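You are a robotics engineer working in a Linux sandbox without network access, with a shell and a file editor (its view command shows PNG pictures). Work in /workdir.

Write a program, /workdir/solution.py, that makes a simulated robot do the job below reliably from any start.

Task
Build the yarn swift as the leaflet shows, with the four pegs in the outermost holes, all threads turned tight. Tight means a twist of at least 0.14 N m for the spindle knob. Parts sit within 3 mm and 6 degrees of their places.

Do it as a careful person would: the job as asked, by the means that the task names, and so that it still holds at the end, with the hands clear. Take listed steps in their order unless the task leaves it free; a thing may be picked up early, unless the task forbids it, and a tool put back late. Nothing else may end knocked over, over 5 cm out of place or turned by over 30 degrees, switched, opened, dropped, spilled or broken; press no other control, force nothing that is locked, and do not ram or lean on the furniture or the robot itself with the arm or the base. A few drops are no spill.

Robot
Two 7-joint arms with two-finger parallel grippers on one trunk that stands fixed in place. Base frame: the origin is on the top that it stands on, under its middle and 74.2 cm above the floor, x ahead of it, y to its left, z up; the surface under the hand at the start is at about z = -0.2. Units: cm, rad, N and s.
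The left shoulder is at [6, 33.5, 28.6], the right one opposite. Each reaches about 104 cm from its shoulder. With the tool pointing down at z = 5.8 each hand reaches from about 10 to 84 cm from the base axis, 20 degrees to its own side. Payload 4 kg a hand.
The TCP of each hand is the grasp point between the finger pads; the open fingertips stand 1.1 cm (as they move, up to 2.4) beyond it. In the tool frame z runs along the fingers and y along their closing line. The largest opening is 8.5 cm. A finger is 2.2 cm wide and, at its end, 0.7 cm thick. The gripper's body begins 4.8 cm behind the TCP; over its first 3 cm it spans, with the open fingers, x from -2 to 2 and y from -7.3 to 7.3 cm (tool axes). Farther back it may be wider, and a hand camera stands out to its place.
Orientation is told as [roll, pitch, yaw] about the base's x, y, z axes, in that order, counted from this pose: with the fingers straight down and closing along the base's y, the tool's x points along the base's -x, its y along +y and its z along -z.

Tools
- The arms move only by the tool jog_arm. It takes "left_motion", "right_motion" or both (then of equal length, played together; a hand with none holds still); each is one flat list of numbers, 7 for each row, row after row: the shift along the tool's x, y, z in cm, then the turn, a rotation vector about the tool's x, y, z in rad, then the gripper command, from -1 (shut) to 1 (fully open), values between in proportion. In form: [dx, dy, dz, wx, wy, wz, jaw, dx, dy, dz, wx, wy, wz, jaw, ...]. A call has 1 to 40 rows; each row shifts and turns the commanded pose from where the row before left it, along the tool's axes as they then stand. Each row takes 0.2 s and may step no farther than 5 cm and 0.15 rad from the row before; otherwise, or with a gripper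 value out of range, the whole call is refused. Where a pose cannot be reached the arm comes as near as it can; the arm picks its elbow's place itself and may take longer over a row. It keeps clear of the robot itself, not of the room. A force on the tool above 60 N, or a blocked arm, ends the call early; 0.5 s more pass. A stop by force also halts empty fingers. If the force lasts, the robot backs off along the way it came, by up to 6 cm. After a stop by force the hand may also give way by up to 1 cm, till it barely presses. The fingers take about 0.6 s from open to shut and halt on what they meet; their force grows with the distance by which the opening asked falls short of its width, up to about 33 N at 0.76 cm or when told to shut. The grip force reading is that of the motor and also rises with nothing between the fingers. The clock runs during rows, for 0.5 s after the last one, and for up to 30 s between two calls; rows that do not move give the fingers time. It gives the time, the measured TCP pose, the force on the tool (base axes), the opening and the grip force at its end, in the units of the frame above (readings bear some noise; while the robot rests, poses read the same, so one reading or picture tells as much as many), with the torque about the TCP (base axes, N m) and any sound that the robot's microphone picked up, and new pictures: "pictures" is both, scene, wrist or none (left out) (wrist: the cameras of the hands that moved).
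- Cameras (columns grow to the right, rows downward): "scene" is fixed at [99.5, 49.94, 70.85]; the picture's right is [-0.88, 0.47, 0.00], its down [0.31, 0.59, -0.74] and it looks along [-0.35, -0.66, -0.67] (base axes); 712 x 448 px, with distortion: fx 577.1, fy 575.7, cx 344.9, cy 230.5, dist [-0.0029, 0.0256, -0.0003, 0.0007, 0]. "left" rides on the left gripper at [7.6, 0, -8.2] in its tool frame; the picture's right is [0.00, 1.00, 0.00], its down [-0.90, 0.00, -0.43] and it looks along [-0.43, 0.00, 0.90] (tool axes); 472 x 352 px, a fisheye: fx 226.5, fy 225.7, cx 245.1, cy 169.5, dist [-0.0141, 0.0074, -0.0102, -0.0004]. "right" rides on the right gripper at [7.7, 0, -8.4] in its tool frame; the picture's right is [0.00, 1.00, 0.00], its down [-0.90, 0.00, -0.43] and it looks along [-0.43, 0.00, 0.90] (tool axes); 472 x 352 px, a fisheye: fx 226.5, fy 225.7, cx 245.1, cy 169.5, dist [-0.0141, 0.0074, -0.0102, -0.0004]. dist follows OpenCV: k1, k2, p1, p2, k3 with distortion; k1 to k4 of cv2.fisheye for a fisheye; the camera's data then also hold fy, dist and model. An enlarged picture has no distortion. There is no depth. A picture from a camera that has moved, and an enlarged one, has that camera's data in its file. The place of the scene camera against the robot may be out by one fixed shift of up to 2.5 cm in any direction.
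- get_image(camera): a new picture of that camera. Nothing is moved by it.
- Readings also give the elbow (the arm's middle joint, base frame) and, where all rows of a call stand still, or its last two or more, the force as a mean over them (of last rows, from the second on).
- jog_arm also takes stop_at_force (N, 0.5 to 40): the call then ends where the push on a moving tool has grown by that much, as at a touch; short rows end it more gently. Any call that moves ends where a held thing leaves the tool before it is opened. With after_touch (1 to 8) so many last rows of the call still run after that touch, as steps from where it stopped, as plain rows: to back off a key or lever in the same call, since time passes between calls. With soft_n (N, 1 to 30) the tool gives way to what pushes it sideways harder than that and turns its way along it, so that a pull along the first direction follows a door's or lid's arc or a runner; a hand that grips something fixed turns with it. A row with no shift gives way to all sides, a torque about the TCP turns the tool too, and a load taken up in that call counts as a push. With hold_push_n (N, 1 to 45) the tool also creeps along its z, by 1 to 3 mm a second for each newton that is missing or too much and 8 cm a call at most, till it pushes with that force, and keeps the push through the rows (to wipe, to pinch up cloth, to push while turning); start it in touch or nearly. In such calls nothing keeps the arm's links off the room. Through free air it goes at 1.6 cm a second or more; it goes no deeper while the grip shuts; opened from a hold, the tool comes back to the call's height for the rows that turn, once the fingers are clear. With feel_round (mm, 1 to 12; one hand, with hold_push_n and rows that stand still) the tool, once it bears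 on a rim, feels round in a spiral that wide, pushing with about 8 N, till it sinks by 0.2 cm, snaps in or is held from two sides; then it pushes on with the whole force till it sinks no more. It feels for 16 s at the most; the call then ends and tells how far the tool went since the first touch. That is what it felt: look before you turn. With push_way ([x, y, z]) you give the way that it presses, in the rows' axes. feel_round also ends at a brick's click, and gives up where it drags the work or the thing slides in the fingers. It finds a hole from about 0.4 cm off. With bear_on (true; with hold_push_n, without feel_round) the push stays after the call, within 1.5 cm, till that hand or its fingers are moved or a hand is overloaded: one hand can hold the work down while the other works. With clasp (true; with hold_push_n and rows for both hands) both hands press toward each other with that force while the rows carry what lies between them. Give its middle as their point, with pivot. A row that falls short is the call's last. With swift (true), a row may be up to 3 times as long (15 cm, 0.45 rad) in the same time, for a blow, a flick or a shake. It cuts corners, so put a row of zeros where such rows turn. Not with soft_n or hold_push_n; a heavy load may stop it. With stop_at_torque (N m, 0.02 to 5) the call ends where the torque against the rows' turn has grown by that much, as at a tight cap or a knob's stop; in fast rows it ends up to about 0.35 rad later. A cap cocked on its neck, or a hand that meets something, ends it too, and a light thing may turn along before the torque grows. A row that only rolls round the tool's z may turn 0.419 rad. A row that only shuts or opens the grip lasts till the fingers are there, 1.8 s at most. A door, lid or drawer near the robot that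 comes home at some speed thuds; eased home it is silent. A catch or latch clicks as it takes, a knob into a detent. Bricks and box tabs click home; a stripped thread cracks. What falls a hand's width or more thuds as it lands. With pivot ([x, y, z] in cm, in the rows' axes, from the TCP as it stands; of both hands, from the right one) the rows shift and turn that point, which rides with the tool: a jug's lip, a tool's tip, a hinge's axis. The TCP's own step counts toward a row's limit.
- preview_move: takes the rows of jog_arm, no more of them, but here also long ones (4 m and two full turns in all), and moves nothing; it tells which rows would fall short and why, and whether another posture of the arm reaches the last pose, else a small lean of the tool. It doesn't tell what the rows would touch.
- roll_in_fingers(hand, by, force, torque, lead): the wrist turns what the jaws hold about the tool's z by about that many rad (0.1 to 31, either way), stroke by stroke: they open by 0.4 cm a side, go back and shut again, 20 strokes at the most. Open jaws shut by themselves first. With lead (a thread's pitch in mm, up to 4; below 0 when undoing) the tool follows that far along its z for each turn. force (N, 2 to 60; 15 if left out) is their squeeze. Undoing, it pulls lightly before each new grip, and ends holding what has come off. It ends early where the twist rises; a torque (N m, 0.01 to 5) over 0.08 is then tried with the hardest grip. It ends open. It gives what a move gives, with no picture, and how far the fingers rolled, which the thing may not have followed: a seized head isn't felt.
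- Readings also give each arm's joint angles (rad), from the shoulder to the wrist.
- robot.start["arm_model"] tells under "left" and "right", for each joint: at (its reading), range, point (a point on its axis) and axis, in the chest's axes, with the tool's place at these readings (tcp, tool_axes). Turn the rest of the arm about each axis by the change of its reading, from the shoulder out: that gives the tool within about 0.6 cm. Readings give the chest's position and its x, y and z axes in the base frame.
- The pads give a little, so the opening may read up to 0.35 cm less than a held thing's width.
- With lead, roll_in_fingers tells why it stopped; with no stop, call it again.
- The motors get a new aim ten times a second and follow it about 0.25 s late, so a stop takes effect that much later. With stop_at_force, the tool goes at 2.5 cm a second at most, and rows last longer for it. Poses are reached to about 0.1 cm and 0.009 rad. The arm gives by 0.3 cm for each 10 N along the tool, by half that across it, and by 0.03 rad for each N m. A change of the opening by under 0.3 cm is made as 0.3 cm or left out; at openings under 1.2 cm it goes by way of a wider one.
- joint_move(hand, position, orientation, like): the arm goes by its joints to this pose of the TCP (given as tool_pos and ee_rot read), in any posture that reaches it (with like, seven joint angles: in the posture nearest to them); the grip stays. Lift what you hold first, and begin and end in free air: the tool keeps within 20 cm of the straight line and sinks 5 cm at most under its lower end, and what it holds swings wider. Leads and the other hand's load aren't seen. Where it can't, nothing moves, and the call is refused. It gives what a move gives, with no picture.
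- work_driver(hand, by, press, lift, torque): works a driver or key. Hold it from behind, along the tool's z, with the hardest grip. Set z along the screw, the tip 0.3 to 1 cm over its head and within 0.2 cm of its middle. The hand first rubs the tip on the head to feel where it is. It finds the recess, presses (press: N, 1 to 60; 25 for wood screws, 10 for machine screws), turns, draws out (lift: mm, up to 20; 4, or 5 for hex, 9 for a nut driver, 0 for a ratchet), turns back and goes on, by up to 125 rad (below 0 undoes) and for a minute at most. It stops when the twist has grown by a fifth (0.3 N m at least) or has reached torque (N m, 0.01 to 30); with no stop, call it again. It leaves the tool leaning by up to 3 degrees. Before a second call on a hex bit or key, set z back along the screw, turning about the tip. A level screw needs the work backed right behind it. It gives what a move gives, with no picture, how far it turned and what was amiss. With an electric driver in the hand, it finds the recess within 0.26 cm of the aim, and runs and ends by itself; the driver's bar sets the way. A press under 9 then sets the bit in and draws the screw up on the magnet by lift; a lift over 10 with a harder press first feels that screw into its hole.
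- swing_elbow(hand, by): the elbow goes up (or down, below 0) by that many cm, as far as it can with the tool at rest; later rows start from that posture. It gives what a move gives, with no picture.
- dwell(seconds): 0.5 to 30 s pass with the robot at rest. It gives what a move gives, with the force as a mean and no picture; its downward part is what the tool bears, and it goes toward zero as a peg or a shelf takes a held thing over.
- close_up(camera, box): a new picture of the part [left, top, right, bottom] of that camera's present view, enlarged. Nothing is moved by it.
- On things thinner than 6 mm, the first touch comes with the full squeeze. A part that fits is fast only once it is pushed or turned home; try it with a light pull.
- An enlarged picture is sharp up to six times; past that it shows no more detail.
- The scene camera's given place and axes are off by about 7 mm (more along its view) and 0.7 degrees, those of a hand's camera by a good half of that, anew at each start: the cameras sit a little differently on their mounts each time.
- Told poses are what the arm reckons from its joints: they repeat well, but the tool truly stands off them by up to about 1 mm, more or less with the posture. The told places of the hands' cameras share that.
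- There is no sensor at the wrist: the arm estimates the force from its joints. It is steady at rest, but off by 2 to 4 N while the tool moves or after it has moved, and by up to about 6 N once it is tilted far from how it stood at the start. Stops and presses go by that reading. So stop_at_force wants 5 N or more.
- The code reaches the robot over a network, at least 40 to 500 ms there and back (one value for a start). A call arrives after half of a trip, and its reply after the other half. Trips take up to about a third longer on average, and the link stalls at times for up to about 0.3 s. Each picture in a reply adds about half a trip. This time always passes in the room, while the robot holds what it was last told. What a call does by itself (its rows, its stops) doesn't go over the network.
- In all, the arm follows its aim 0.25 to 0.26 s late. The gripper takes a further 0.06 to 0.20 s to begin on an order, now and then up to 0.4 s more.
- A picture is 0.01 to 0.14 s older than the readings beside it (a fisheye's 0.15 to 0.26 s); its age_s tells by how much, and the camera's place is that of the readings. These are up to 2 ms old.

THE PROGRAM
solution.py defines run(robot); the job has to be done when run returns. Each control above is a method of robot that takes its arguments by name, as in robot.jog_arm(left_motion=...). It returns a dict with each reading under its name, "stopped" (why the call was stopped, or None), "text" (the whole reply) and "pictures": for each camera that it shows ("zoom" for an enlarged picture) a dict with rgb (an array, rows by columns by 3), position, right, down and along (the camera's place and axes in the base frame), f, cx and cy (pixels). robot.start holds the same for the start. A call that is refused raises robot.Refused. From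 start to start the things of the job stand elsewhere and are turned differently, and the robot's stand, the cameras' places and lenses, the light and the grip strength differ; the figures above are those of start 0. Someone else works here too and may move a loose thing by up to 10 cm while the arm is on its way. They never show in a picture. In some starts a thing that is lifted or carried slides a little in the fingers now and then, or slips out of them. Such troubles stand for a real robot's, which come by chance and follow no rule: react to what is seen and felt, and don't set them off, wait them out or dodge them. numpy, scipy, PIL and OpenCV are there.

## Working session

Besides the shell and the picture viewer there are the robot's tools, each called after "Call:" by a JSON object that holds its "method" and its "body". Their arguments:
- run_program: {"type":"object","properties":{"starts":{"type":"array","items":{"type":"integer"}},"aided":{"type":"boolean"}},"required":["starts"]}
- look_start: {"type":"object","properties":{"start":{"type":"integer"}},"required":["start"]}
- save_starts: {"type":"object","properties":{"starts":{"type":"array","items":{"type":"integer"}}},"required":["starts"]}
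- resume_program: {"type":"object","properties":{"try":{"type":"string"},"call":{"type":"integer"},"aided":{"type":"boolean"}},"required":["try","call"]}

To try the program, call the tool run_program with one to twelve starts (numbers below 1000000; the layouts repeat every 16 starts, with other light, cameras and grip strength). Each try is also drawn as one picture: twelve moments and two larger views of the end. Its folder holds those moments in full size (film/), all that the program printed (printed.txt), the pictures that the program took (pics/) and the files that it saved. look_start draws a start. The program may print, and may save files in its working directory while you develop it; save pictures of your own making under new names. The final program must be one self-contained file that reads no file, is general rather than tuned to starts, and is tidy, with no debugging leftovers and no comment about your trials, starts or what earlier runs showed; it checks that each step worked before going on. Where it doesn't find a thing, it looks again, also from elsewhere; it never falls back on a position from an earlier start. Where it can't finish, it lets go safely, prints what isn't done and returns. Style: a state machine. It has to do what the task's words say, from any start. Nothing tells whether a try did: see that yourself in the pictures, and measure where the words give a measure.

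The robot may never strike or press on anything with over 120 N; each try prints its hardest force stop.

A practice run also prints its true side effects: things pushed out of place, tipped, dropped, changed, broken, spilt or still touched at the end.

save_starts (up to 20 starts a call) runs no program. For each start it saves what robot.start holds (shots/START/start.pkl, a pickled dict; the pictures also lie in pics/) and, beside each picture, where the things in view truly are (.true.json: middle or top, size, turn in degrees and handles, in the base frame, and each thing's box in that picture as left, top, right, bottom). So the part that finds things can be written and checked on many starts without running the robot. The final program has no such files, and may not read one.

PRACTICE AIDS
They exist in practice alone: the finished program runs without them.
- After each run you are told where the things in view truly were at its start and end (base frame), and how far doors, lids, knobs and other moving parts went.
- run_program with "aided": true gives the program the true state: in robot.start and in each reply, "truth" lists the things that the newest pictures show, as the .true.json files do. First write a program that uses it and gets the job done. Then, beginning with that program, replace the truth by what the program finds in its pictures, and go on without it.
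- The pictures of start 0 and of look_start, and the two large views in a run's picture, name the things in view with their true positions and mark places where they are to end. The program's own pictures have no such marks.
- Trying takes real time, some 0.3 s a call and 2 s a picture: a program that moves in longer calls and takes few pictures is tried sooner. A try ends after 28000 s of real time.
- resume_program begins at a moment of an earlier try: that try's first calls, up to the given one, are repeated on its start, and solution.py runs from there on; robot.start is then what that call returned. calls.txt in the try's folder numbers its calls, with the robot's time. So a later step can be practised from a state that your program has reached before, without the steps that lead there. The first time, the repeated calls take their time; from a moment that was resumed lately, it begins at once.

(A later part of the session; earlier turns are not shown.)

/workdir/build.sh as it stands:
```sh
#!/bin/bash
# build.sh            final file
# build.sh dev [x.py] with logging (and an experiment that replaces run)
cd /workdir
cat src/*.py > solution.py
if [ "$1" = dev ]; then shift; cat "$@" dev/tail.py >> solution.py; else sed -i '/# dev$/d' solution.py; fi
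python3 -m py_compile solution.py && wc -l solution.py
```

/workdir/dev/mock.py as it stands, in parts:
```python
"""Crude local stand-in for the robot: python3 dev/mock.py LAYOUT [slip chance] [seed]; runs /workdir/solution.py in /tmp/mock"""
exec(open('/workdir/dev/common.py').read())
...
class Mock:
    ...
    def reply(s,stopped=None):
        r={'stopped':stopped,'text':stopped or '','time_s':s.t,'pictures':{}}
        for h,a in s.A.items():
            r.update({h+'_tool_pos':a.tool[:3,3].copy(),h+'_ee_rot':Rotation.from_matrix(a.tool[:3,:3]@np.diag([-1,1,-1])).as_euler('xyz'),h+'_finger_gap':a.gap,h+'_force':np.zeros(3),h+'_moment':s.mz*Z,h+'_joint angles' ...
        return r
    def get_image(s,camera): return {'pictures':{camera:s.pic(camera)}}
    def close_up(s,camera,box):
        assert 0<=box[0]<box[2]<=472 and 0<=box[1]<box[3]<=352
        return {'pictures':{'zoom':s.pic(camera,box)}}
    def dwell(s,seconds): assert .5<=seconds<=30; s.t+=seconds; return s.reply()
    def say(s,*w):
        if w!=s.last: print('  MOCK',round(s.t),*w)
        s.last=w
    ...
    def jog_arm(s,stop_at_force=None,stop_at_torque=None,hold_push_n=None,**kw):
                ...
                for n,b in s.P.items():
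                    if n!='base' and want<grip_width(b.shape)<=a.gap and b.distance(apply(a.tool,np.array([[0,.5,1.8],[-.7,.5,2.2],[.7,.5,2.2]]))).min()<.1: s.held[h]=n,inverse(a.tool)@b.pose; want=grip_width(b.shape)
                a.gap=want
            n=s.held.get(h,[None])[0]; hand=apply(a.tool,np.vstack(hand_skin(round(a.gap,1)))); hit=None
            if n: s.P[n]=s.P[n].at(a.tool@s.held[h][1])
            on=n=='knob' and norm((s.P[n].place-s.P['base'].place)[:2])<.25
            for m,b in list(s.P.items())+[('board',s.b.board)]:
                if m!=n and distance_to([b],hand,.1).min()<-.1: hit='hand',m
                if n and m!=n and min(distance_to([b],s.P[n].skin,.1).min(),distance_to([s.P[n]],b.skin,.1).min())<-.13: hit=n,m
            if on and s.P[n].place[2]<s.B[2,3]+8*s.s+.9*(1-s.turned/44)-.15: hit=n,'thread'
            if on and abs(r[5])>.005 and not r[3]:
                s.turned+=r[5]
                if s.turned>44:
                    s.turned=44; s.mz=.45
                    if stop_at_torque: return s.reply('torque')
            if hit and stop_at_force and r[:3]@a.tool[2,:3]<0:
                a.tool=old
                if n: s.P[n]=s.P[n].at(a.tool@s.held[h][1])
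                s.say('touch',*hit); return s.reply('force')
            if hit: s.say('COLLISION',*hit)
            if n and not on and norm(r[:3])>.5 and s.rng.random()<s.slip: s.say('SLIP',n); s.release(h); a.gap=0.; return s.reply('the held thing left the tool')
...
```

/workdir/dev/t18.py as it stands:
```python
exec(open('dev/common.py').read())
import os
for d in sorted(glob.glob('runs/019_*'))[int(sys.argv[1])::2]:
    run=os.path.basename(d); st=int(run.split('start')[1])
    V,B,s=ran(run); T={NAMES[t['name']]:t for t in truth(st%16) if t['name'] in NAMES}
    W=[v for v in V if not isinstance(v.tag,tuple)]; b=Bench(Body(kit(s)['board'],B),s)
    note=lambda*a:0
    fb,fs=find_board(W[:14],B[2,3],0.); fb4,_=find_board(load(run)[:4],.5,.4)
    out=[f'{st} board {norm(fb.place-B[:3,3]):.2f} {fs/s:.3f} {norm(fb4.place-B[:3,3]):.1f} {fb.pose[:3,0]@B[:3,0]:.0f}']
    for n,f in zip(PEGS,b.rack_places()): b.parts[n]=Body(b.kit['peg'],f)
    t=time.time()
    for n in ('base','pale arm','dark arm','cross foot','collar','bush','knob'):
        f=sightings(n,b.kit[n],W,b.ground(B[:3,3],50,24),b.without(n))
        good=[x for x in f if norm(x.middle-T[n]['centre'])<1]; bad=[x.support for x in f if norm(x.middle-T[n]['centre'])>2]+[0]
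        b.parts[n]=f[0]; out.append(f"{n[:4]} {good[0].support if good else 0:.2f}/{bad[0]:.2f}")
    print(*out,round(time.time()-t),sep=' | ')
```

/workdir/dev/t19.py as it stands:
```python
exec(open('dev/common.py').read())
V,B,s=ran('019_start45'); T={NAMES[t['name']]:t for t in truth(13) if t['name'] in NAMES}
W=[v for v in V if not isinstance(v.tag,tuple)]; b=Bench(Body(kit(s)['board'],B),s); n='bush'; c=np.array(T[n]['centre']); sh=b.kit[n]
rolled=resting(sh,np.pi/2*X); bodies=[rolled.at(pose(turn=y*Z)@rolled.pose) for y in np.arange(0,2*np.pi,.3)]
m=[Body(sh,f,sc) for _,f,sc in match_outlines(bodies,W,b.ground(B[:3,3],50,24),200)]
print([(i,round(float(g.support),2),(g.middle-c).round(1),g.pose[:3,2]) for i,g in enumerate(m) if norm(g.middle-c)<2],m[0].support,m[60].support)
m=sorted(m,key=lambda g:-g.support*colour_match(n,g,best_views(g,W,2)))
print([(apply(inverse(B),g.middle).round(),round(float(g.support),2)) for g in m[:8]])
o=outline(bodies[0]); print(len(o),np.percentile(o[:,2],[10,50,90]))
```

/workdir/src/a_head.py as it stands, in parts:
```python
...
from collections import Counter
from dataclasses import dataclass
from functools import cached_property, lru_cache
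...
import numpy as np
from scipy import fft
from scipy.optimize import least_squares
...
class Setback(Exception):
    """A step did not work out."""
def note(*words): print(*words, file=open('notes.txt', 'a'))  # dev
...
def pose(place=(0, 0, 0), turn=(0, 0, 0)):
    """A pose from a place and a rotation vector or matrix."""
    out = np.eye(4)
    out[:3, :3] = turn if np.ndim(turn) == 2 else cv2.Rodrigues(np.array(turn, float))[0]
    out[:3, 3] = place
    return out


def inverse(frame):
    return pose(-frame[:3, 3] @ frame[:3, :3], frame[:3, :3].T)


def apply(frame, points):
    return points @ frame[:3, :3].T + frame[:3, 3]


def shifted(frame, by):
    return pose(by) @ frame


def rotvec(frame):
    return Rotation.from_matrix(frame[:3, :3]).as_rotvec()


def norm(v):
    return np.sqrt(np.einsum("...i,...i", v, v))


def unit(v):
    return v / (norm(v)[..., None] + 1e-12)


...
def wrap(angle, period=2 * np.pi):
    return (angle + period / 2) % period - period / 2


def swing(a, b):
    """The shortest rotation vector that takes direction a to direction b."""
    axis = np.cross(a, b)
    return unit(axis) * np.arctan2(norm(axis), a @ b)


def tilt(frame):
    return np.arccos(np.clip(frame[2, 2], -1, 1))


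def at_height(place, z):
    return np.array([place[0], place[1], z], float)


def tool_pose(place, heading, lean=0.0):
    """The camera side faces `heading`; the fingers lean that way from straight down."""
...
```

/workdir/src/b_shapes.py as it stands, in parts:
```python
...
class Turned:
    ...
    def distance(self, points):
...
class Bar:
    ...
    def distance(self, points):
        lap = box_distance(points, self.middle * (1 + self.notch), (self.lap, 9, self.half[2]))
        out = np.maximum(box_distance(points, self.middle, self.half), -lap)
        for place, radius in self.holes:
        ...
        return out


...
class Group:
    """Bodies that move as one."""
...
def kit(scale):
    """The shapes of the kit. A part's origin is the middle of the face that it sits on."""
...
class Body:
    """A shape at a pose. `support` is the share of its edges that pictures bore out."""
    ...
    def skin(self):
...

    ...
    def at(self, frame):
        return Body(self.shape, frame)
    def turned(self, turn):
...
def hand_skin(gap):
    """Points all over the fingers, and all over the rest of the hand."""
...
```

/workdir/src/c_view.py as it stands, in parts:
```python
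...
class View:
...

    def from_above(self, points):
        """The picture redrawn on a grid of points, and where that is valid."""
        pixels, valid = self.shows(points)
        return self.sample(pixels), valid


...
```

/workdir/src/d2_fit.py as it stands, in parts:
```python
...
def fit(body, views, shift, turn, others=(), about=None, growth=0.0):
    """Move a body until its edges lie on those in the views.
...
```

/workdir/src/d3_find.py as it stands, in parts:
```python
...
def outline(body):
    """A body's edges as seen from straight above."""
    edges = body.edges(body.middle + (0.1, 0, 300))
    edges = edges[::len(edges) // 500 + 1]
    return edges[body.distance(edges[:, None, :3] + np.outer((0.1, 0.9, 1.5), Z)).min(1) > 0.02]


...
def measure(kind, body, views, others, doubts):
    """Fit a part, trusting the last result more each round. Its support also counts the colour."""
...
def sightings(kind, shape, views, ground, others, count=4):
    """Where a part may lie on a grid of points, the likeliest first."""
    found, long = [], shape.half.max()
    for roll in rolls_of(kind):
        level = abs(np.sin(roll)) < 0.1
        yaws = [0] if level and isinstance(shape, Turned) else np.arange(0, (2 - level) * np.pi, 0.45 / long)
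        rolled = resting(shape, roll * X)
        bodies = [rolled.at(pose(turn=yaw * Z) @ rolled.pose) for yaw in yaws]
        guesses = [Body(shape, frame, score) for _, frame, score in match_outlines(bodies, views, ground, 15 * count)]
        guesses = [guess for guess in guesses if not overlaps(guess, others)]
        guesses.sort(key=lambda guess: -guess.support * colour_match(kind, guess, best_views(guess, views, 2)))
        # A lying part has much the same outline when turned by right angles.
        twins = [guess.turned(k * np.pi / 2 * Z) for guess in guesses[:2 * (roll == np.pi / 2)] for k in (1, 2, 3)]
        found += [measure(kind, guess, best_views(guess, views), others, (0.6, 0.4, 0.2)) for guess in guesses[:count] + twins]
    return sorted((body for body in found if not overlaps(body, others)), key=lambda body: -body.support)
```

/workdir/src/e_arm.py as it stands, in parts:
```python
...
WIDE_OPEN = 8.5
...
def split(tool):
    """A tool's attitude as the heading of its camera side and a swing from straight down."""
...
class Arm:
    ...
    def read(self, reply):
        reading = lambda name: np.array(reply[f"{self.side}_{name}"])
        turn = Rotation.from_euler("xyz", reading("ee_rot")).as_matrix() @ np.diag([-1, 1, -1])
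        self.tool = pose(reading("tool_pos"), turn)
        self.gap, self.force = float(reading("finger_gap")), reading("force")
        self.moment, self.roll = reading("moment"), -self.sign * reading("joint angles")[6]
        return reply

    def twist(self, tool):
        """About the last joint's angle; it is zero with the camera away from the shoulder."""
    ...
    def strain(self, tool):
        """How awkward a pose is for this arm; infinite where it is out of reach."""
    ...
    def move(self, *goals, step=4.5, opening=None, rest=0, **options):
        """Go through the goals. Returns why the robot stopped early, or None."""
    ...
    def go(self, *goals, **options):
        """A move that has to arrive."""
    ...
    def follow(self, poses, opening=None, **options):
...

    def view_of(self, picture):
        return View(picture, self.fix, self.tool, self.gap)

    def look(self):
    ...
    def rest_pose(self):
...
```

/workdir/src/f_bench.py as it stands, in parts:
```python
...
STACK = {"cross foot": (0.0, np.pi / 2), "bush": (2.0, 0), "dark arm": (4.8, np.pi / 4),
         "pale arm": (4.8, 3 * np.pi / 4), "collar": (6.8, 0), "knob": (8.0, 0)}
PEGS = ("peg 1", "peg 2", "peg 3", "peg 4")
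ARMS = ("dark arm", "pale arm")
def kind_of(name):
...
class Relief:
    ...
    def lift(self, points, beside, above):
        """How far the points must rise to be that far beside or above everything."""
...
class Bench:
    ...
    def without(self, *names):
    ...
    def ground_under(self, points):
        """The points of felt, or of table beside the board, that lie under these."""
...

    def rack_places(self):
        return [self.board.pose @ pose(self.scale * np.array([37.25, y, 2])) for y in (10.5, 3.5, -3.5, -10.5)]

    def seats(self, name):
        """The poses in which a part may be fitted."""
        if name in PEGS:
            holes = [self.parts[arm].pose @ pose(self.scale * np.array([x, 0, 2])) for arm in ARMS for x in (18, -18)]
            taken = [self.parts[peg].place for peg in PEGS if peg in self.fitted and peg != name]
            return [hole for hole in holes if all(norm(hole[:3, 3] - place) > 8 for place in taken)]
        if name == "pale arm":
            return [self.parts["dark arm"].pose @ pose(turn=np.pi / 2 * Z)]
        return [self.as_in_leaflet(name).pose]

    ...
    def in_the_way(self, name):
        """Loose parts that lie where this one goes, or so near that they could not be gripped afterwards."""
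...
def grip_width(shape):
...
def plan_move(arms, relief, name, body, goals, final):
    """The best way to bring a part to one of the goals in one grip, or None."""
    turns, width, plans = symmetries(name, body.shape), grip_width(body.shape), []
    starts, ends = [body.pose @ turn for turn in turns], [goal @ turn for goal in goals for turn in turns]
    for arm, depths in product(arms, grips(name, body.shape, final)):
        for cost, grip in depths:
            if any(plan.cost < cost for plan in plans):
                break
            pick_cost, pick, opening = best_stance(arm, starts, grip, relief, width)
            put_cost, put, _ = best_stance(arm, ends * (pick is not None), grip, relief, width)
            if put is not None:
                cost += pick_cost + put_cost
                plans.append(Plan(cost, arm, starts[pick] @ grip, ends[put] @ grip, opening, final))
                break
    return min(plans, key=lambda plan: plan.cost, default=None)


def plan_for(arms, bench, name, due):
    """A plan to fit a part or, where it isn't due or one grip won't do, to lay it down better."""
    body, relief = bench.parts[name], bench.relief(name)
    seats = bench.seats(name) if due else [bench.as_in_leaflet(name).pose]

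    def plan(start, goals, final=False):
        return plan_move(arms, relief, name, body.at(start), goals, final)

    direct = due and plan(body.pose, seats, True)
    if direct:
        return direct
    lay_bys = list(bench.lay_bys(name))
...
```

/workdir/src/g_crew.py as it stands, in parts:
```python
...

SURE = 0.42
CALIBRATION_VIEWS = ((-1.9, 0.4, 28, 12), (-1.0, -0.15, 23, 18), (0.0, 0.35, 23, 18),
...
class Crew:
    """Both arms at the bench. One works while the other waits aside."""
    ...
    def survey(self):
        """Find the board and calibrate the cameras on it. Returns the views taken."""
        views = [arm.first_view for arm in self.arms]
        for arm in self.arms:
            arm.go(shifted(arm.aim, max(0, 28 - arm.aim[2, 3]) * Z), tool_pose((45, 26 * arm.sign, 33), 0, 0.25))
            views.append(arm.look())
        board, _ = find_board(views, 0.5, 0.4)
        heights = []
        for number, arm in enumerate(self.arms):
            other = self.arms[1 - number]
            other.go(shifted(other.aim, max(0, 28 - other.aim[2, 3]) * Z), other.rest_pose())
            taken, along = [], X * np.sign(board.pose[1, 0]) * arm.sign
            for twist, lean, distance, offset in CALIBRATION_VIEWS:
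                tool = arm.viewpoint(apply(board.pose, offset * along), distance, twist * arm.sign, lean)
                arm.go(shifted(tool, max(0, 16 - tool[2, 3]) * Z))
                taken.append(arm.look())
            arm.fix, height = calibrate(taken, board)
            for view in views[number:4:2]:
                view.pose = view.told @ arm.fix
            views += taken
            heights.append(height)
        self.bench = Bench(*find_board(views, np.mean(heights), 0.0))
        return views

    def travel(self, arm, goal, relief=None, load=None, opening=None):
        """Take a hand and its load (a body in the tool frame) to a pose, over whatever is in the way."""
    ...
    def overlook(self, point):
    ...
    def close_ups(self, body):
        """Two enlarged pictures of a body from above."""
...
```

```bash
cd /workdir && sed -i 's/np.outer((0.1, 0.9, 1.5), Z)/np.outer((0.5, 0.9, 1.5), Z)/' src/d3_find.py && sed -i 's/others, (0.6, 0.4, 0.2)) for/others, (0.6, 0.3)) for/' src/d3_find.py && python3 dev/t19.py; python3 dev/t18.py 0 & python3 dev/t18.py 1; wait
```

```text
[(16, 0.27, array([0.4, 0.3, 0. ]), array([ 0.343, -0.939,  0.   ]))] 0.4078587452983133 0.14531329708359747
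[(array([-2.,  4.,  1.]), 0.37), (array([ 3., -0.,  1.]), 0.37), (array([11., -0.,  1.]), 0.33), (array([24., -0.,  1.]), 0.38), (array([34., 11.,  1.]), 0.29), (array([-22.,   4.,   1.]), 0.27), (array([-11., -19.,   1.]), 0.27), (array([-19.,   4.,   1.]), 0.26)]
101 [1.482 1.726 2.862]
32 board 0.00 1.000 1.2 1 | base 0.51/0.31 | pale 0.52/0.37 | dark 0.51/0.34 | cros 0.53/0.30 | coll 0.49/0.16 | bush 0.52/0.16 | knob 0.73/0.25 | 49
37 board 0.00 1.000 0.4 1 | base 0.49/0.27 | pale 0.42/0.29 | dark 0.40/0.28 | cros 0.51/0.22 | coll 0.44/0.20 | bush 0.47/0.19 | knob 0.57/0.20 | 62
44 board 0.00 1.000 0.1 1 | base 0.51/0.22 | pale 0.50/0.34 | dark 0.40/0.28 | cros 0.48/0.24 | coll 0.41/0.16 | bush 0.36/0.26 | knob 0.64/0.31 | 53
33 board 0.01 1.000 0.3 1 | base 0.51/0.23 | pale 0.53/0.37 | dark 0.56/0.34 | cros 0.47/0.17 | coll 0.46/0.19 | bush 0.61/0.16 | knob 0.42/0.28 | 48
40 board 0.00 1.000 0.3 1 | base 0.44/0.34 | pale 0.59/0.41 | dark 0.51/0.30 | cros 0.52/0.27 | coll 0.46/0.22 | bush 0.52/0.25 | knob 0.69/0.27 | 62
45 board 0.00 1.000 0.5 1 | base 0.46/0.33 | pale 0.55/0.38 | dark 0.48/0.30 | cros 0.58/0.17 | coll 0.38/0.18 | bush 0.43/0.19 | knob 0.66/0.22 | 52
```

```bash
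cd /workdir && python3 - <<'E'
def edit(p,*pairs):
    s=open(p).read()
    for a,b in pairs:
        assert s.count(a)==1,(p,a,s.count(a)); s=s.replace(a,b)
    open(p,'w').write(s)
open('dev/ed.py','w').write('''def edit(p,*pairs):
    s=open(p).read()
    for a,b in pairs:
        assert s.count(a)==1,(p,a,s.count(a)); s=s.replace(a,b)
    open(p,'w').write(s)
def between(p,a,b,new):
    s=open(p).read(); i=s.index(a); j=s.index(b,i) if b else len(s); open(p,'w').write(s[:i]+new+s[j:])
''')
edit('src/a_head.py',("from dataclasses","from copy import copy\nfrom dataclasses"))
edit('src/c_view.py',('''    def from_above(self''','''    def in_hand(self):
        """The same picture in the frame of the tool that took it."""
        view = copy(self)
        view.pose, view.tool = inverse(self.tool) @ self.pose, np.eye(4)
        return view

    def from_above(self'''))
edit('src/e_arm.py',('''        self.moment, self.roll = reading("moment"), -self.sign * reading("joint angles")[6]
''','''        self.moment, self.joints = reading("moment"), reading("joint angles")
        self.roll = -self.sign * self.joints[6]
'''),('''    def view_of(self''','''    def spin(self, by, pace, **options):
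        """Roll about the tool's z by `pace` a row. Returns why the robot stopped early, or None."""
        angles = np.r_[np.linspace(0, by, int(abs(by) / pace) + 2)[1:], by]
        stopped = self.follow([self.aim @ pose(turn=angle * Z) for angle in angles], **options)
        self.aim = self.tool
        return stopped

    def untangle(self):
        """Bring a shoulder that has turned over back to its usual posture, high in free air."""
        if self.joints[1] > 0.05 and abs(self.joints[2]) < 1.3:
            return
        self.go(shifted(self.aim, max(0, 33 - self.aim[2, 3]) * Z))
        self.read(self.robot.joint_move(hand=self.side, position=[50, 30 * self.sign, 33], orientation=[0, 0, 0],
                                        like=[0, 0.4, 0, 1.4, 0, 1.3, 0]))
        self.aim = self.tool

    def view_of(self'''))
edit('src/f_bench.py',('''    def rack_places(self):''','''    def settled(self, body):
        """A part that seems nearly level is level, and one nearly on the ground is on it."""
        up = body.pose[:3, 2]
        if abs(up[2]) < 0.99:
            return body
        body = body.turned(swing(up, np.sign(up[2]) * Z))
        sink = self.ground_under(body.middle)[2] - body.skin[:, 2].min()
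        return body.at(shifted(body.pose, sink * (abs(sink) < 0.3) * Z))

    def joined(self, names):
        return Body(Group(*[self.parts[name] for name in names]), pose())

    def displace(self, names, motion):
        for name in names:
            self.parts[name] = self.parts[name].at(motion @ self.parts[name].pose)

    def host(self, name, seat):
        """What a part's seat belongs to: an arm for a peg, else the swift as far as it is built."""
        if name in PEGS:
            return self.joined([min(ARMS, key=lambda arm: self.parts[arm].distance(seat[None, :3, 3])[0])])
        return self.joined([other for other in self.fitted if other != name])

    def rack_places(self):'''),
('''            return [hole for hole in holes if all(norm(hole[:3, 3] - place) > 8 for place in taken)]''',
'''            holes = [hole for hole in holes if all(norm(hole[:3, 3] - place) > 8 for place in taken)]
            return sorted(holes, key=lambda hole: hole[:3, 3] @ self.board.pose[:3, 0])'''),
('''"""The poses in which a part may be fitted."""''','''"""The poses in which a part may be fitted; of the pegs' holes, the farthest from the rack first."""'''),
("seats = bench.seats(name) if due else","seats = bench.seats(name)[:1] if due else"),
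("put_cost, put, _ = best","put_cost, put, room = best"),
("ends[put] @ grip, opening, final))","ends[put] @ grip, min(opening, room), final))"))
edit('src/g_crew.py',("SURE = 0.42","SURE = 0.3"),
('''            arm.go(shifted(arm.aim, max(0, 28 - arm.aim[2, 3]) * Z), tool_pose((45, 26 * arm.sign, 33), 0, 0.25))
''','''            arm.untangle()
            arm.go(shifted(arm.aim, max(0, 28 - arm.aim[2, 3]) * Z), tool_pose((50, 26 * arm.sign, 33), 0, 0.15))
'''))
s=open('src/g_crew.py').read().rstrip()+'''

    def inspect(self, name, guess, others):
        """Measure a part in close-ups of where it is thought to be. Returns whether it is there."""
        kind, views, reach = kind_of(name), self.close_ups(guess), guess.shape.half.max() + 5
        found = [measure(kind, guess, views, others, (0.5,))]
        found += sightings(kind, guess.shape, views, self.bench.ground(guess.middle, reach, reach), others, 2)[:2]
        body = max((measure(kind, body, views, others, (0.3, 0.15)) for body in found), key=lambda body: body.support)
        note("inspect", name, guess.middle, round(guess.support, 2), "->", body.middle, round(tilt(body.pose), 2), round(body.support, 2))  # dev
        if body.support > SURE:
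            self.bench.parts[name] = self.bench.settled(body)
        return body.support > SURE

    def locate(self, name, views=()):
        """Find a part: where it was last, then in the views at hand, then from all over the board."""
        bench, views, lookouts, tried = self.bench, list(views), self.lookouts(), []
        others = bench.without(name, *(bench.fitted if name == "base" else ()))
        if name in bench.parts:
            last = bench.parts[name]
            if self.inspect(name, last, others):
                return
            lookouts = [last.middle] + sorted(lookouts, key=lambda point: norm(point - last.middle))
        for lookout in [None] * bool(views) + lookouts:
            if lookout is not None:
                views.append(self.overlook(lookout))
            ground = bench.ground(bench.board.place, 52, 28)
            for guess in sightings(kind_of(name), bench.kit[kind_of(name)], views, ground, others)[:3]:
                if guess.support > 0.75 * SURE and all(norm(guess.middle - place) > 2 for place in tried):
                    if self.inspect(name, guess, others):
                        return
                    tried.append(guess.middle)
        raise Setback(f"the {name} is nowhere in sight")

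    def locate_swift(self):
        """Measure where the swift stands, and how its arms are turned."""
        bench = self.bench
        cross = [name for name in bench.fitted if name in ARMS + PEGS]
        stand = [name for name in bench.fitted if name not in cross]

        def motion(names, shift):
            body, others = bench.joined(names), bench.without(*names)
            axis = pose(bench.parts["base"].place)
            guesses = [body.at(axis @ pose(turn=yaw * Z) @ inverse(axis)) for yaw in np.linspace(-0.72, 0.72, 17)]
            best = max((fit(guess, views, (0.6, 0.6, 0), 0.05 * Z, others, axis) for guess in guesses),
                       key=lambda found: found.support)
            if not shift:
                best = best.at(shifted(best.pose, axis[:3, 3] - apply(best.pose, axis[:3, 3])))
            best = fit(best, views, (shift, shift, 0), 0.02 * Z, others, best.pose @ axis)
            note("swift", names[0], apply(best.pose, axis[:3, 3]), round(np.degrees(rotvec(best.pose)[2]), 1), round(best.support, 2))  # dev
            return best

        for _ in range(3):
            views = self.close_ups(bench.joined(stand + cross[:2]))
            found = motion(stand, 0.2)
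            if found.support > SURE:
                bench.displace(bench.fitted, found.pose)
                if cross:
                    bench.displace(cross, motion(cross[:2], 0.0).pose)
                return
            before = bench.parts["base"].pose
            self.locate("base")
            turn = wrap(rotvec(bench.parts["base"].pose @ inverse(before))[2], np.pi / min(len(stand), 2))
            after = pose(bench.parts["base"].place, turn * Z) @ pose(turn=before[:3, :3])
            bench.parts["base"].pose = before
            bench.displace(bench.fitted, after @ inverse(before))
        raise Setback("the swift can't be made out")


'''
open('src/g_crew.py','w').write(s)
open('src/h_job.py','w').write('''# ---------------------------------------------------------------- the job

MOST_TRIES = 10
PITCH = 0.125
WRIST_RANGE = 2.7


def way_out(tool):
    """The most upward direction in which the fingers can leave a part."""
    return unit(Z - tool[2, 1] * tool[:3, 1])


class Job:
    """The state machine. Each state does one step, checks it and returns the next state.

    `name` is the part in work, `load` that part in the frame of the tool that holds it, `goal` the
    pose that it is to end in and `put` the tool's pose for that.
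    """

    def __init__(self, robot):
        self.robot, self.crew, self.tries = robot, Crew(robot), Counter()
        self.name, self.views = "board", []
        self.bench = self.plan = self.arm = self.load = self.goal = self.put = None

    def run(self):
        state = self.survey
        while state:
            try:
                self.robot.tag = f"{state.__name__} {self.name}"; note("==", len(getattr(self.robot, "log", [])), self.robot.tag)  # dev
                state = state()
            except (Setback, self.robot.Refused) as trouble:
                print(f"{self.name}: {trouble}")
                note("SETBACK", trouble)  # dev
                self.tries[self.name] += 1
                state = self.recover if self.tries[self.name] < MOST_TRIES else self.give_up

    def left_to_do(self):
        return [name for name in (*STACK, *PEGS) if not self.bench or name not in self.bench.fitted]

    # ---- states

    def survey(self):
        self.views = self.crew.survey()
        self.bench = self.crew.bench
        for peg, place in zip(PEGS, self.bench.rack_places()):
            self.bench.parts[peg] = Body(self.bench.kit["peg"], place)
        return self.take_stock

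    def take_stock(self):
        self.views += [self.crew.overlook(point) for point in self.crew.lookouts()[:3]]
        for self.name in ("base", "pale arm", "dark arm", "cross foot", "collar", "bush", "knob"):
            if self.name not in self.bench.parts:
                self.crew.locate(self.name, self.views)
        self.views = []
        return self.choose

    def choose(self):
        """Plan for the next part of the leaflet, or for one that lies in its way."""
        self.crew.locate_swift()
        if not self.left_to_do():
            return self.finish
        due = self.left_to_do()[0]
        self.name = (self.bench.in_the_way(due) + [due])[0]
        self.crew.locate(self.name)
        self.plan = plan_for(self.crew.arms, self.bench, self.name, self.name == due)
        self.arm = self.plan.arm
        note("plan", self.name, self.arm.side, self.plan.final, round(self.plan.cost, 1), self.plan.pick[:3, 3], self.plan.put[:3, 3])  # dev
        return self.reach

    def reach(self):
        """Bring the open hand over the part, and see that it still lies there."""
        arm, plan, body = self.arm, self.plan, self.bench.parts[self.name]
        hand = np.vstack([*hand_skin(WIDE_OPEN), *hand_skin(plan.opening)])
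        rise = self.bench.relief().lift(apply(plan.pick, hand), 2.0, 1.6)
        self.crew.travel(arm, shifted(plan.pick, rise * way_out(plan.pick)), opening=WIDE_OPEN)
        turn = 0.3 / body.shape.half.max() * (isinstance(body.shape, Bar) or tilt(body.pose) > 0.2)
        seen = fit(body, [arm.look()], (0.4, 0.4, 0), turn * Z, self.bench.without(self.name), pose(body.middle))
        note("reach", seen.middle - body.middle, round(seen.support, 2))  # dev
        if seen.support < 0.8 * SURE or norm(seen.middle - body.middle) > 0.5:
            raise Setback("it is no longer where it was")
        plan.pick = seen.pose @ inverse(body.pose) @ plan.pick
        self.bench.parts[self.name] = seen
        return self.grip

    def grip(self):
        arm, plan, body = self.arm, self.plan, self.bench.parts[self.name]
        up = way_out(plan.pick)
        arm.go(shifted(plan.pick, (arm.aim - plan.pick)[:3, 3] @ up * up), opening=plan.opening)
        arm.move(plan.pick, step=0.5, stop_at_force=10)
        if norm((arm.tool - plan.pick)[:3, 3]) > 0.4:
            raise Setback("the fingers met something on their way")
        arm.move(opening=0)
        self.load = body.at(inverse(plan.pick) @ body.pose)
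        self.goal = plan.put @ self.load.pose
        self.feel_load()
        arm.go(shifted(arm.aim, (0.6 - body.shape.bottom) * up), step=0.5)
        self.feel_load()
        return self.align if plan.final else self.lay_down

    def lay_down(self):
        arm, relief = self.arm, self.bench.relief(self.name)
        self.crew.travel(arm, shifted(self.goal @ inverse(self.load.pose), 2 * Z), relief, self.load)
        self.load = self.load_in([arm.close_up(apply(arm.tool, self.load.middle), 5.0)])
        self.put = self.goal @ inverse(self.load.pose)
        arm.go(self.over(2.0))
        arm.move(self.over(0.0), step=0.25, stop_at_force=6)
        self.let_go()
        self.tries[self.name] += 1
        return self.choose if self.tries[self.name] < MOST_TRIES else self.give_up

    def align(self):
        """Measure the held part and its seat in the same pictures, taken from either side."""
        arm, bench, views, loads = self.arm, self.bench, [], []
        self.put, relief = self.goal @ inverse(self.load.pose), bench.relief(self.name)
        mouth = self.mouth()
        hover = self.over(mouth[2] + 1.1 - apply(self.put, self.load.skin)[:, 2].min())
        for stop in sorted((hover @ pose(side * Y) for side in (-4, 4)), key=lambda at: norm((at - arm.aim)[:3, 3])):
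            self.crew.travel(arm, stop, relief, self.load)
            self.feel_load()
            loads.append(self.load.at(arm.tool @ self.load.pose))
            views.append(arm.close_up([mouth, loads[-1].place, apply(loads[-1].pose, self.load.shape.top * Z)], 3.0))
        self.load = self.load_in(views)
        self.put = self.seat_in(views, loads) @ inverse(self.load.pose)
        if arm.strain(self.put) == np.inf:
            raise Setback("it has slid too far in the fingers")
        return self.enter

    def enter(self):
        """Start the part on the spindle or in its hole, and see that nothing was pushed aside by that."""
        arm, shape = self.arm, self.load.shape
        clear = self.mouth()[2] - apply(self.put, self.load.skin)[:, 2].min()
        touch = clear - shape.half[2] * (isinstance(shape, Bar) and shape.notch < 0)
        arm.go(self.over(clear + 1.0), step=2.0)
        arm.go(self.over(touch + 0.5), step=1.0)
        arm.move(self.over(touch - 0.9), step=0.15, stop_at_force=6)
        self.feel_load()
        depth = touch - (arm.tool - self.put)[2, 3]
        note("enter depth", round(depth, 2), (arm.tool - self.put)[:2, 3], arm.force)  # dev
        if self.name == "knob":
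            return self.screw_on if depth > 0.12 else self.lift_off
        views = [arm.close_up([self.mouth(), apply(arm.tool, self.load.middle)], 4.0)]
        before, self.load = self.load, self.load_in(views)
        depth -= norm(self.load.place - before.place)
        if self.name in PEGS:
            others = self.bench.without(self.name, *ARMS) + [self.load.at(arm.tool @ self.load.pose)]
            depth += fit(self.bench.host(self.name, self.goal), views, (0.1, 0.1, 0.6), 0, others).place[2]
        note("net depth", round(depth, 2))  # dev
        return self.lower if depth > 0.45 else self.lift_off

    def lower(self):
        self.put = shifted(self.put, (self.goal - self.put @ self.load.pose)[2, 3] * Z)
        self.arm.move(self.over(0.0 if self.name in PEGS else -0.15), step=0.25, stop_at_force=7)
        self.feel_load()
        note("lower", (self.arm.tool - self.put)[:3, 3], self.arm.force)  # dev
        if (self.arm.tool - self.put)[2, 3] > 0.4:
            return self.lift_off
        self.let_go()
        return self.check

    def lift_off(self):
        """The part didn't go on: take it off for another try."""
        self.tries[self.name] += 1
        rise = self.mouth()[2] + 1.0 - apply(self.arm.tool, self.load.skin)[:, 2].min()
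        self.arm.go(shifted(self.arm.aim, rise * Z), step=0.8)
        if self.tries[self.name] % 3 == 0:
            raise Setback("it doesn't go on in this grip")
        return self.align

    def screw_on(self):
        """Turn the knob down stroke by stroke, until the twist rises."""
        arm = self.arm
        for _ in range(16):
            height = (arm.tool @ self.load.pose - self.goal)[2, 3]
            stopped = arm.spin(arm.roll + WRIST_RANGE, 0.3 if height > 0.3 else 0.14, hold_push_n=8, stop_at_torque=0.35)
            self.feel_load()
            arm.read(self.robot.dwell(seconds=1.0))
            held, level = arm.moment[2], arm.tool[2, 3]
            arm.move(opening=self.plan.opening)
            arm.read(self.robot.dwell(seconds=1.0))
            note("stroke", round(height, 2), round(arm.roll, 2), held, arm.moment[2], stopped)  # dev
            if stopped and height < 0.3:
                self.let_go()
                self.crew.locate_swift()
                self.goal = self.bench.seats("knob")[0]
                return self.check
            arm.spin(arm.roll - WRIST_RANGE, 0.4)
            arm.go(tool_pose(at_height(apply(self.put, self.load.place), level), split(arm.aim)[0]))
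            arm.move(opening=0)
        raise Setback("it doesn't get tight")

    def check(self):
        """See that the part sits in its place."""
        bench, name = self.bench, self.name
        body = bench.parts[name].at(self.goal)
        views = self.crew.close_ups(body)
        seat = body.at(self.seat_in(views, [body]))
        seen = measure(kind_of(name), seat, views, bench.without(name), (0.7, 0.15))
        note("check", seen.middle - seat.middle, round(tilt(seen.pose), 3), round(seen.support, 2))  # dev
        if seen.support < 0.8 * SURE:
            raise Setback("it isn't in its place")
        if norm(seen.middle - seat.middle) > 0.28 or abs(seen.pose[2, 2]) < np.cos(0.12):
            bench.parts[name] = seen
            raise Setback("it doesn't sit right")
        bench.fitted.append(name)
        return self.choose

    def recover(self):
        """Put back what is still held, and clear the hand."""
        arm = self.crew.active
        if self.load and self.holding():
            self.goal = self.bench.parts[self.name].pose
            return self.lay_down
        if self.load:
            fallen = self.load.at(arm.tool @ self.load.pose)
            if self.plan.final and norm((fallen.pose - self.goal)[:2, 3]) < 0.6:
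                self.let_go()
                return self.check
            self.goal = shifted(fallen.pose, (self.bench.board.place[2] - fallen.skin[:, 2].min()) * Z)
            self.let_go()
        arm.untangle()
        return self.survey if not self.bench else self.take_stock if self.views else self.choose

    def give_up(self):
        arm = self.crew.active
        if self.load and self.holding():
            arm.move(shifted(arm.aim, -20 * Z), step=0.5, stop_at_force=6)
        arm.move(opening=arm.gap + 1.5)
        arm.move(shifted(arm.aim, max(0, 26 - arm.aim[2, 3]) * Z))
        print("Not done: " + ", ".join(self.left_to_do() or ["the last check"]))

    def finish(self):
        self.crew.travel(self.crew.active, self.crew.active.rest_pose())
        print("The swift is built.")

    # ---- what the states share

    def over(self, height):
        return shifted(self.put, height * Z)

    def mouth(self):
        """Where the part has to go on or in: the spindle's tip, or the top of a peg's hole."""
        if self.name in PEGS:
            return self.goal[:3, 3]
        return apply(self.bench.parts["base"].pose, self.bench.kit["spindle"].top * Z)

    def holding(self):
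        return -0.45 < self.arm.gap - grip_width(self.load.shape) < 0.7

    def feel_load(self):
        if not self.holding():
            raise Setback("it isn't in the fingers")

    def let_go(self):
        self.arm.move(opening=max(self.plan.opening, self.arm.gap + 0.7))
        self.bench.parts[self.name], self.load = self.load.at(self.goal), None

    def load_in(self, views):
        """The held part as the views show it. It can slide along the pads and turn between them."""
        load, views = self.load, [view.in_hand() for view in views]
        for doubt in (0.6, 0.15):
            load = fit(load, views, (doubt, 0.1, doubt), (0.01, 0.25 * doubt, 0.01), about=pose(1.5 * Z))
        note("load", load.place - self.load.place, rotvec(load.pose @ inverse(self.load.pose)), round(load.support, 2))  # dev
        return load if load.support > 0.7 * SURE else self.load

    def seat_in(self, views, covering):
        """The goal as the views show it, apart from the covering bodies."""
        bench, about = self.bench, pose(self.mouth())
        host = bench.host(self.name, self.goal)
        others = covering + [body for body in bench.without(self.name) if body not in host.shape.bodies]
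        for doubt in (0.5, 0.15):
            host = fit(host, views, (doubt, doubt, 0.2), doubt / 15 * Z, others, host.pose @ about)
        note("host", apply(host.pose, about[:3, 3]) - about[:3, 3], rotvec(host.pose), round(host.support, 2))  # dev
        if host.support < 0.7 * SURE:
            raise Setback("its seat isn't where it was")
        if self.name in PEGS or not self.load:
            return host.pose @ self.goal
        spindle = Body(bench.kit["spindle"], host.pose @ bench.parts["base"].pose)
        tip = fit(spindle, views, 0.06, 0, others + [host])
        note("tip", tip.place - spindle.place, round(tip.support, 2))  # dev
        return shifted(host.pose @ self.goal, tip.place - spindle.place)


def run(robot):
    Job(robot).run()
''')
edit('dev/mock.py',("h+'_joint angles':[0]*6+[-a.sign*a.roll]","h+'_joint angles':[0,.5,0,0,0,0,-a.sign*a.roll]"),
("    def get_image(","""    def joint_move(s,hand,position,orientation,like):
        a=s.A[hand]; a.tool=pose(position,Rotation.from_euler('xyz',orientation).as_matrix()@np.diag([-1,1,-1])); a.roll=a.twist(a.tool); s.say('joint move roll',a.roll); return s.reply()
    def get_image("""))
E
./build.sh dev && (time python3 dev/mock.py 14 2>&1 | tail -20 & python3 dev/mock.py 13 2>&1 | tail -20; wait)
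```

```text
1605 solution.py
    try: _run(L)
         ~~~~^^^
  File "/workdir/solution.py", line 1582, in run
    Job(robot).run()
    ~~~~~~~~~~~~~~^^
  File "/workdir/solution.py", line 1328, in run
    state = state()
  File "/workdir/solution.py", line 1401, in lay_down
    self.load = self.load_in([arm.close_up(apply(arm.tool, self.load.middle), 5.0)])
                ~~~~~~~~~~~~^^^^^^^^^^^^^^^^^^^^^^^^^^^^^^^^^^^^^^^^^^^^^^^^^^^^^^^^
  File "/workdir/solution.py", line 1560, in load_in
    note("load", load.place - self.load.place, rotvec(load.pose @ inverse(self.load.pose)), round(load.support, 2))  # dev
                                               ~~~~~~^^^^^^^^^^^^^^^^^^^^^^^^^^^^^^^^^^^^^
  File "/workdir/solution.py", line 53, in rotvec
    return Rotation.from_matrix(frame[:3, :3]).as_rotvec()
           ~~~~~~~~~~~~~~~~~~~~^^^^^^^^^^^^^^^
  File "scipy/spatial/transform/_rotation.pyx", line 1143, in scipy.spatial.transform._rotation.Rotation.from_matrix
ValueError: Non-positive determinant (left-handed or null coordinate frame) in rotation matrix 0: [[ 0.602 -0.361 -0.051]
 [-0.361  0.216  0.033]
 [-0.129  0.079  0.583]].
  MOCK 7 WRIST STOP right
  MOCK 7 joint move roll 3.065320701940818
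  MOCK 8 WRIST STOP right
  MOCK 128 touch cross foot board
  MOCK 167 touch bush cross foot
  MOCK 207 touch dark arm bush
  MOCK 247 touch pale arm dark arm
  MOCK 280 touch collar pale arm
  MOCK 313 touch knob thread
knob: it doesn't get tight
  MOCK 487 laid knob -0.1 0.0
  MOCK 548 COLLISION peg 1 board
  MOCK 564 touch peg 1 dark arm
  MOCK 595 COLLISION peg 2 board
  MOCK 633 COLLISION peg 3 board
  MOCK 669 COLLISION peg 4 board
The swift is built.
real 220 cpu 233 calls 492 from 4760
14 t 698 off: {}
real	3m40.832s
user	3m53.167s
sys	0m0.364s
```

```bash
cd /workdir && python3 - <<'E'
exec(open('dev/ed.py').read())
edit('src/a_head.py',('''def inverse(frame):
    return pose(-frame[:3, 3] @ frame[:3, :3], frame[:3, :3].T)


''',''),("from scipy import fft","from numpy.linalg import inv as inverse\nfrom scipy import fft"))
edit('src/e_arm.py',("orientation=[0, 0, 0],","orientation=[0, 0, np.pi],"))
edit('dev/mock.py',("                s.turned+=r[5]\n","                s.turned+=r[5]; a.tool=shifted(a.tool,Z*(s.B[2,3]+8*s.s+.9*max(0,1-s.turned/44)-s.P[n].place[2]))\n"),
("if n and m!=n and min(","if n and m!=n and not(n in PEGS and m=='board' and tilt(s.P[n].pose)<.1) and min("))
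E
./build.sh dev && (python3 dev/mock.py 2 2>&1 | tail -20 |grep -v touch & python3 dev/mock.py 13 2>&1 | tail -20|grep -v touch; wait); sed -n '/== .* choose/,$p' /tmp/mock13/notes.txt | grep -v '^==' | cut -c1-130| head -42
```

```text
1602 solution.py
  MOCK 1 WRIST STOP left
  MOCK 11 joint move roll 0.061661461717613
  MOCK 214 laid collar -0.1 0.0
The swift is built.
real 243 cpu 243 calls 430 from 4990
13 t 637 off: {}
  MOCK 1 WRIST STOP left
  MOCK 11 joint move roll 0.06495102965122834
  MOCK 125 laid dark arm -0.3 0.0
  MOCK 245 laid collar -0.1 0.0
The swift is built.
real 250 cpu 251 calls 449 from 4990
2 t 667 off: {}
swift base [57.998 15.904  0.502] -0.0 0.47
inspect cross foot [ 66.899 -27.3     1.432] 0.0 -> [ 66.906 -27.294   1.478] 0.0 0.71
plan cross foot right True 1.0 [ 66.256 -31.419   3.259] [53.824 16.052  3.259]
reach [-0.006 -0.014  0.   ] 0.56
load [ 0.032  0.001 -0.057] [-0.     0.001  0.   ] 0.7
host [ 0.013 -0.006  0.047] [0. 0. 0.] 0.49
tip [-0.004 -0.    -0.032] 0.54
enter depth 0.9 [-0.  0.] [0. 0. 0.]
load [-0.007 -0.     0.004] [ 0.    -0.002  0.   ] 0.67
net depth 0.89
lower [-0.     0.     0.096] [0. 0. 0.]
host [ 0.001 -0.007  0.035] [0. 0. 0.] 0.54
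check [ 0.002 -0.032  0.054] 0.056 0.63
swift base [57.998 15.894  0.502] 0.0 0.51
inspect bush [ 75.409 -10.203   1.017] 0.79 -> [ 75.406 -10.201   1.01 ] 1.57 0.72
plan bush left True 3.0 [ 73.634 -10.138   2.107] [58.243 14.833  5.442]
reach [0.007 0.004 0.   ] 0.53
load [ 0.036  0.004 -0.066] [ 0.002  0.008 -0.001] 0.67
host [ 0.005 -0.001  0.008] [ 0.     0.    -0.001] 0.63
tip [ 0.    -0.001 -0.004] 0.64
enter depth 0.9 [-0. -0.] [0. 0. 0.]
load [-0.015  0.001  0.019] [ 0.001 -0.002 -0.001] 0.73
net depth 0.88
lower [ 0.    -0.     0.098] [0. 0. 0.]
host [0.007 0.002 0.014] [ 0. -0.  0.] 0.71
check [-0.005  0.003 -0.011] 3.137 0.77
swift base [58.006 15.899  0.502] 0.0 0.58
inspect collar [62.101  0.399  0.967] 0.0 -> [62.105  0.395  0.977] 0.0 0.34
plan collar left False 1.4 [62.105  0.395  3.164] [61.201 -2.291  3.164]
reach [0.003 0.003 0.   ] 0.54
load [ 0.055  0.001 -0.065] [ 0.002 -0.006  0.   ] 0.66
swift base [57.998 15.899  0.502] 0.0 0.49
inspect dark arm [ 52.621 -16.497   1.432] 0.0 -> [ 52.595 -16.498   1.444] 0.01 0.64
plan dark arm left True 0.7 [ 52.736 -12.436   3.34 ] [55.226 18.871  7.806]
reach [0.009 0.034 0.   ] 0.56
load [ 0.053  0.001 -0.028] [ 0.001 -0.004 -0.   ] 0.54
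host [ 0.009 -0.004  0.062] [-0. -0. -0.] 0.52
tip [ 0.003  0.    -0.047] 0.42
enter depth 0.9 [ 0. -0.] [0. 0. 0.]
load [ 0.004 -0.001 -0.005] [-0.001  0.001  0.   ] 0.55
net depth 0.89
lower [-0.     0.     0.089] [0. 0. 0.]
```

```bash
cd /workdir
git init -q 2>/dev/null; printf 'runs\nshots\npics\nv\nstart0\n__pycache__\n' > .gitignore; git add -A >/dev/null 2>&1; git -c user.name=a -c user.email=a@b commit -qm job
```

```text
bash: git: command not found
```

Call:
{"method": "run_program", "body": {"starts": [14,4,5], "aided": true}}

```text
start 14: the program ran to its end; ended at 1056 s after 471 calls; force stops 0; side effects: none; picture: runs/020_start14/film.png
truly, at the start (base frame, cm): cross foot middle [68.0, -36.4, 1.6], turned 90.0 degrees; spacer bush middle [63.5, -27.3, 2.0], turned 80.0 degrees; dark swift arm middle [53.4, -31.1, 1.6], turned 90.0 degrees; pale swift arm middle [46.4, -31.1, 1.6], turned 90.0 degrees; nylon collar middle [61.3, -14.1, 1.2], turned -64.0 degrees; yarn peg middle [67.9, 22.7, 6.4], turned 90.0 degrees; yarn peg middle [61.3, 22.7, 6.4], turned 90.0 degrees; yarn peg middle [54.7, 22.8, 6.4], turned 90.0 degrees; yarn peg middle [48.1, 22.8, 6.4], turned 90.0 degrees; spindle knob middle [73.2, -27.7, 1.7], turned 34.0 degrees; yarn swift leaflet middle [27.7, -31.4, 13.6], turned 93.0 degrees; swift base middle [57.9, 1.8, 5.0], turned 90.0 degrees; yarn swift project board middle [57.8, -12.3, 1.2], turned 90.0 degrees; duster middle [40.5, 43.7, 1.3], its own corners [[46.2, 41.6, 1.0], [45.7, 49.8, -0.2], [32.4, 37.2, -0.2], [37.6, 30.0, 0.0]], 32% lying open
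truly, at the end (base frame, cm): cross foot middle [58.2, 1.9, 1.6], turned -175.0 degrees; spacer bush middle [58.3, 1.9, 3.9], turned 113.0 degrees; dark swift arm middle [58.3, 1.9, 6.2], turned -43.0 degrees; pale swift arm middle [58.3, 1.9, 6.1], turned 48.0 degrees; nylon collar middle [58.3, 1.9, 7.6], turned -111.0 degrees; yarn peg middle [69.8, 14.3, 10.9], turned 92.0 degrees; yarn peg middle [45.8, 13.4, 10.9], turned 77.0 degrees; yarn peg middle [70.8, -9.6, 10.9], turned 108.0 degrees; yarn peg middle [46.8, -10.7, 10.9], turned 63.0 degrees; spindle knob middle [58.2, 1.9, 9.3], turned 29.0 degrees; duster middle [40.5, 43.7, 1.3], its own corners [[46.2, 41.6, 1.0], [45.7, 49.8, -0.2], [32.4, 37.2, -0.2], [37.6, 30.0, 0.0]], 32% lying open; yarn swift leaflet middle [27.7, -31.4, 13.6], turned 93.0 degrees; purple band t-shirt middle [38.9, -71.7, 4.1], its own corners (two of the hem, then the upper outer ends) [[52.0, -71.8, 0.2], [38.2, -74.2, -0.1], [49.3, -59.5, -0.1], [46.8, -78.2, -0.1]], the middle of its top edge [26.1, -68.8, 0.3], 13% lying open
The swift is built.
real 1176 cpu 101 calls 471 from 5270

start 4: the program ran to its end; ended at 916 s after 476 calls; force stops 0; side effects: none; picture: runs/020_start4/film.png
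truly, at the start (base frame, cm): cross foot middle [68.9, -16.8, 1.6], turned 95.0 degrees; spacer bush middle [61.1, 1.6, 2.0], turned 68.0 degrees; dark swift arm middle [53.7, -12.8, 1.6], turned 95.0 degrees; pale swift arm middle [46.6, -13.4, 1.6], turned 95.0 degrees; nylon collar middle [69.7, 2.6, 1.1], turned 1.0 degrees; yarn peg middle [63.3, 42.9, 6.4], turned 95.0 degrees; yarn peg middle [56.7, 42.4, 6.4], turned 95.0 degrees; yarn peg middle [50.0, 41.8, 6.4], turned 95.0 degrees; yarn peg middle [43.3, 41.2, 6.4], turned 95.0 degrees; spindle knob middle [61.6, -24.9, 1.7], turned 113.0 degrees; swift base middle [55.2, 20.9, 5.0], turned 95.0 degrees; yarn swift leaflet middle [18.9, -5.5, 12.0], turned 94.0 degrees; yarn swift project board middle [56.4, 6.6, 1.1], turned 95.0 degrees; duster middle [34.0, 60.9, 1.2], its own corners [[40.0, 59.3, 0.9], [38.7, 67.4, -0.3], [26.6, 53.6, -0.3], [32.4, 46.9, -0.1]], 32% lying open
truly, at the end (base frame, cm): cross foot middle [55.2, 21.0, 1.6], turned 5.0 degrees; dark swift arm middle [55.2, 21.0, 6.2], turned 139.0 degrees; pale swift arm middle [55.2, 21.0, 6.2], turned -131.0 degrees; nylon collar middle [55.2, 21.0, 7.6], turned 11.0 degrees; yarn peg middle [42.2, 32.3, 11.0], turned 109.0 degrees; yarn peg middle [66.4, 34.0, 10.9], turned 94.0 degrees; yarn peg middle [44.0, 7.9, 10.9], turned 49.0 degrees; yarn peg middle [68.3, 9.8, 11.0], turned 34.0 degrees; spindle knob middle [55.2, 21.0, 9.4], turned -87.0 degrees; purple band t-shirt middle [43.0, -54.2, 4.0], its own corners (two of the hem, then the upper outer ends) [[56.0, -53.2, 0.1], [42.4, -56.8, -0.2], [52.2, -41.2, -0.2], [51.4, -60.0, -0.2]], the middle of its top edge [30.0, -52.5, 0.2], 13% lying open; duster middle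 [34.0, 60.9, 1.2], its own corners [[40.0, 59.3, 0.9], [38.7, 67.4, -0.3], [26.6, 53.6, -0.3], [32.4, 46.9, -0.1]], 32% lying open
dark arm: stopped in row 6 (left hand): the held thing left the tool; the commanded pose is now the measured one
The swift is built.
real 1003 cpu 118 calls 476 from 5271

start 5: the program ran to its end; ended at 852 s after 429 calls; force stops 0; side effects: none; picture: runs/020_start5/film.png
truly, at the start (base frame, cm): cross foot middle [69.6, -15.5, 1.4], turned 90.0 degrees; spacer bush middle [70.4, 7.2, 1.8], turned -141.0 degrees; dark swift arm middle [54.5, -10.1, 1.4], turned 90.0 degrees; pale swift arm middle [47.2, -10.1, 1.4], turned 90.0 degrees; nylon collar middle [64.2, 2.0, 0.9], turned -111.0 degrees; yarn peg middle [69.2, 45.6, 6.3], turned 90.0 degrees; yarn peg middle [62.4, 45.6, 6.3], turned 90.0 degrees; yarn peg middle [55.5, 45.6, 6.3], turned 90.0 degrees; yarn peg middle [48.7, 45.6, 6.3], turned 90.0 degrees; spindle knob middle [74.4, -1.9, 1.5], turned 146.0 degrees; yarn swift leaflet middle [23.0, -2.9, 12.8], turned 79.0 degrees; swift base middle [58.9, 24.0, 4.9], turned 90.0 degrees; duster middle [41.4, 65.3, 0.9], its own corners [[47.1, 63.3, 0.7], [46.5, 71.4, -0.5], [33.3, 58.8, -0.5], [38.5, 51.6, -0.3]], 32% lying open; yarn swift project board middle [58.9, 9.4, 0.9], turned 90.0 degrees
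truly, at the end (base frame, cm): cross foot middle [59.0, 24.0, 1.4], turned -6.0 degrees; spacer bush middle [59.1, 24.0, 3.7], turned -57.0 degrees; dark swift arm middle [59.1, 24.0, 6.1], turned 129.0 degrees; pale swift arm middle [59.1, 24.0, 6.0], turned -141.0 degrees; nylon collar middle [59.1, 24.0, 7.5], turned -101.0 degrees; yarn peg middle [48.0, 37.5, 10.9], turned 84.0 degrees; yarn peg middle [72.7, 35.1, 10.9], turned 70.0 degrees; yarn peg middle [45.6, 12.9, 10.9], turned 39.0 degrees; yarn peg middle [70.3, 10.5, 10.9], turned 54.0 degrees; spindle knob middle [59.0, 24.0, 9.3], turned 159.0 degrees; purple band t-shirt middle [40.3, -50.1, 3.8], its own corners (two of the hem, then the upper outer ends) [[53.3, -50.2, -0.1], [39.5, -52.6, -0.4], [50.6, -37.9, -0.5], [48.2, -56.6, -0.5]], the middle of its top edge [27.4, -47.2, -0.1], 13% lying open; duster middle [41.4, 65.3, 0.9], its own corners [[47.1, 63.3, 0.7], [46.5, 71.4, -0.5], [33.3, 58.8, -0.5], [38.5, 51.6, -0.3]], 32% lying open
The swift is built.
real 1015 cpu 107 calls 429 from 5271
```

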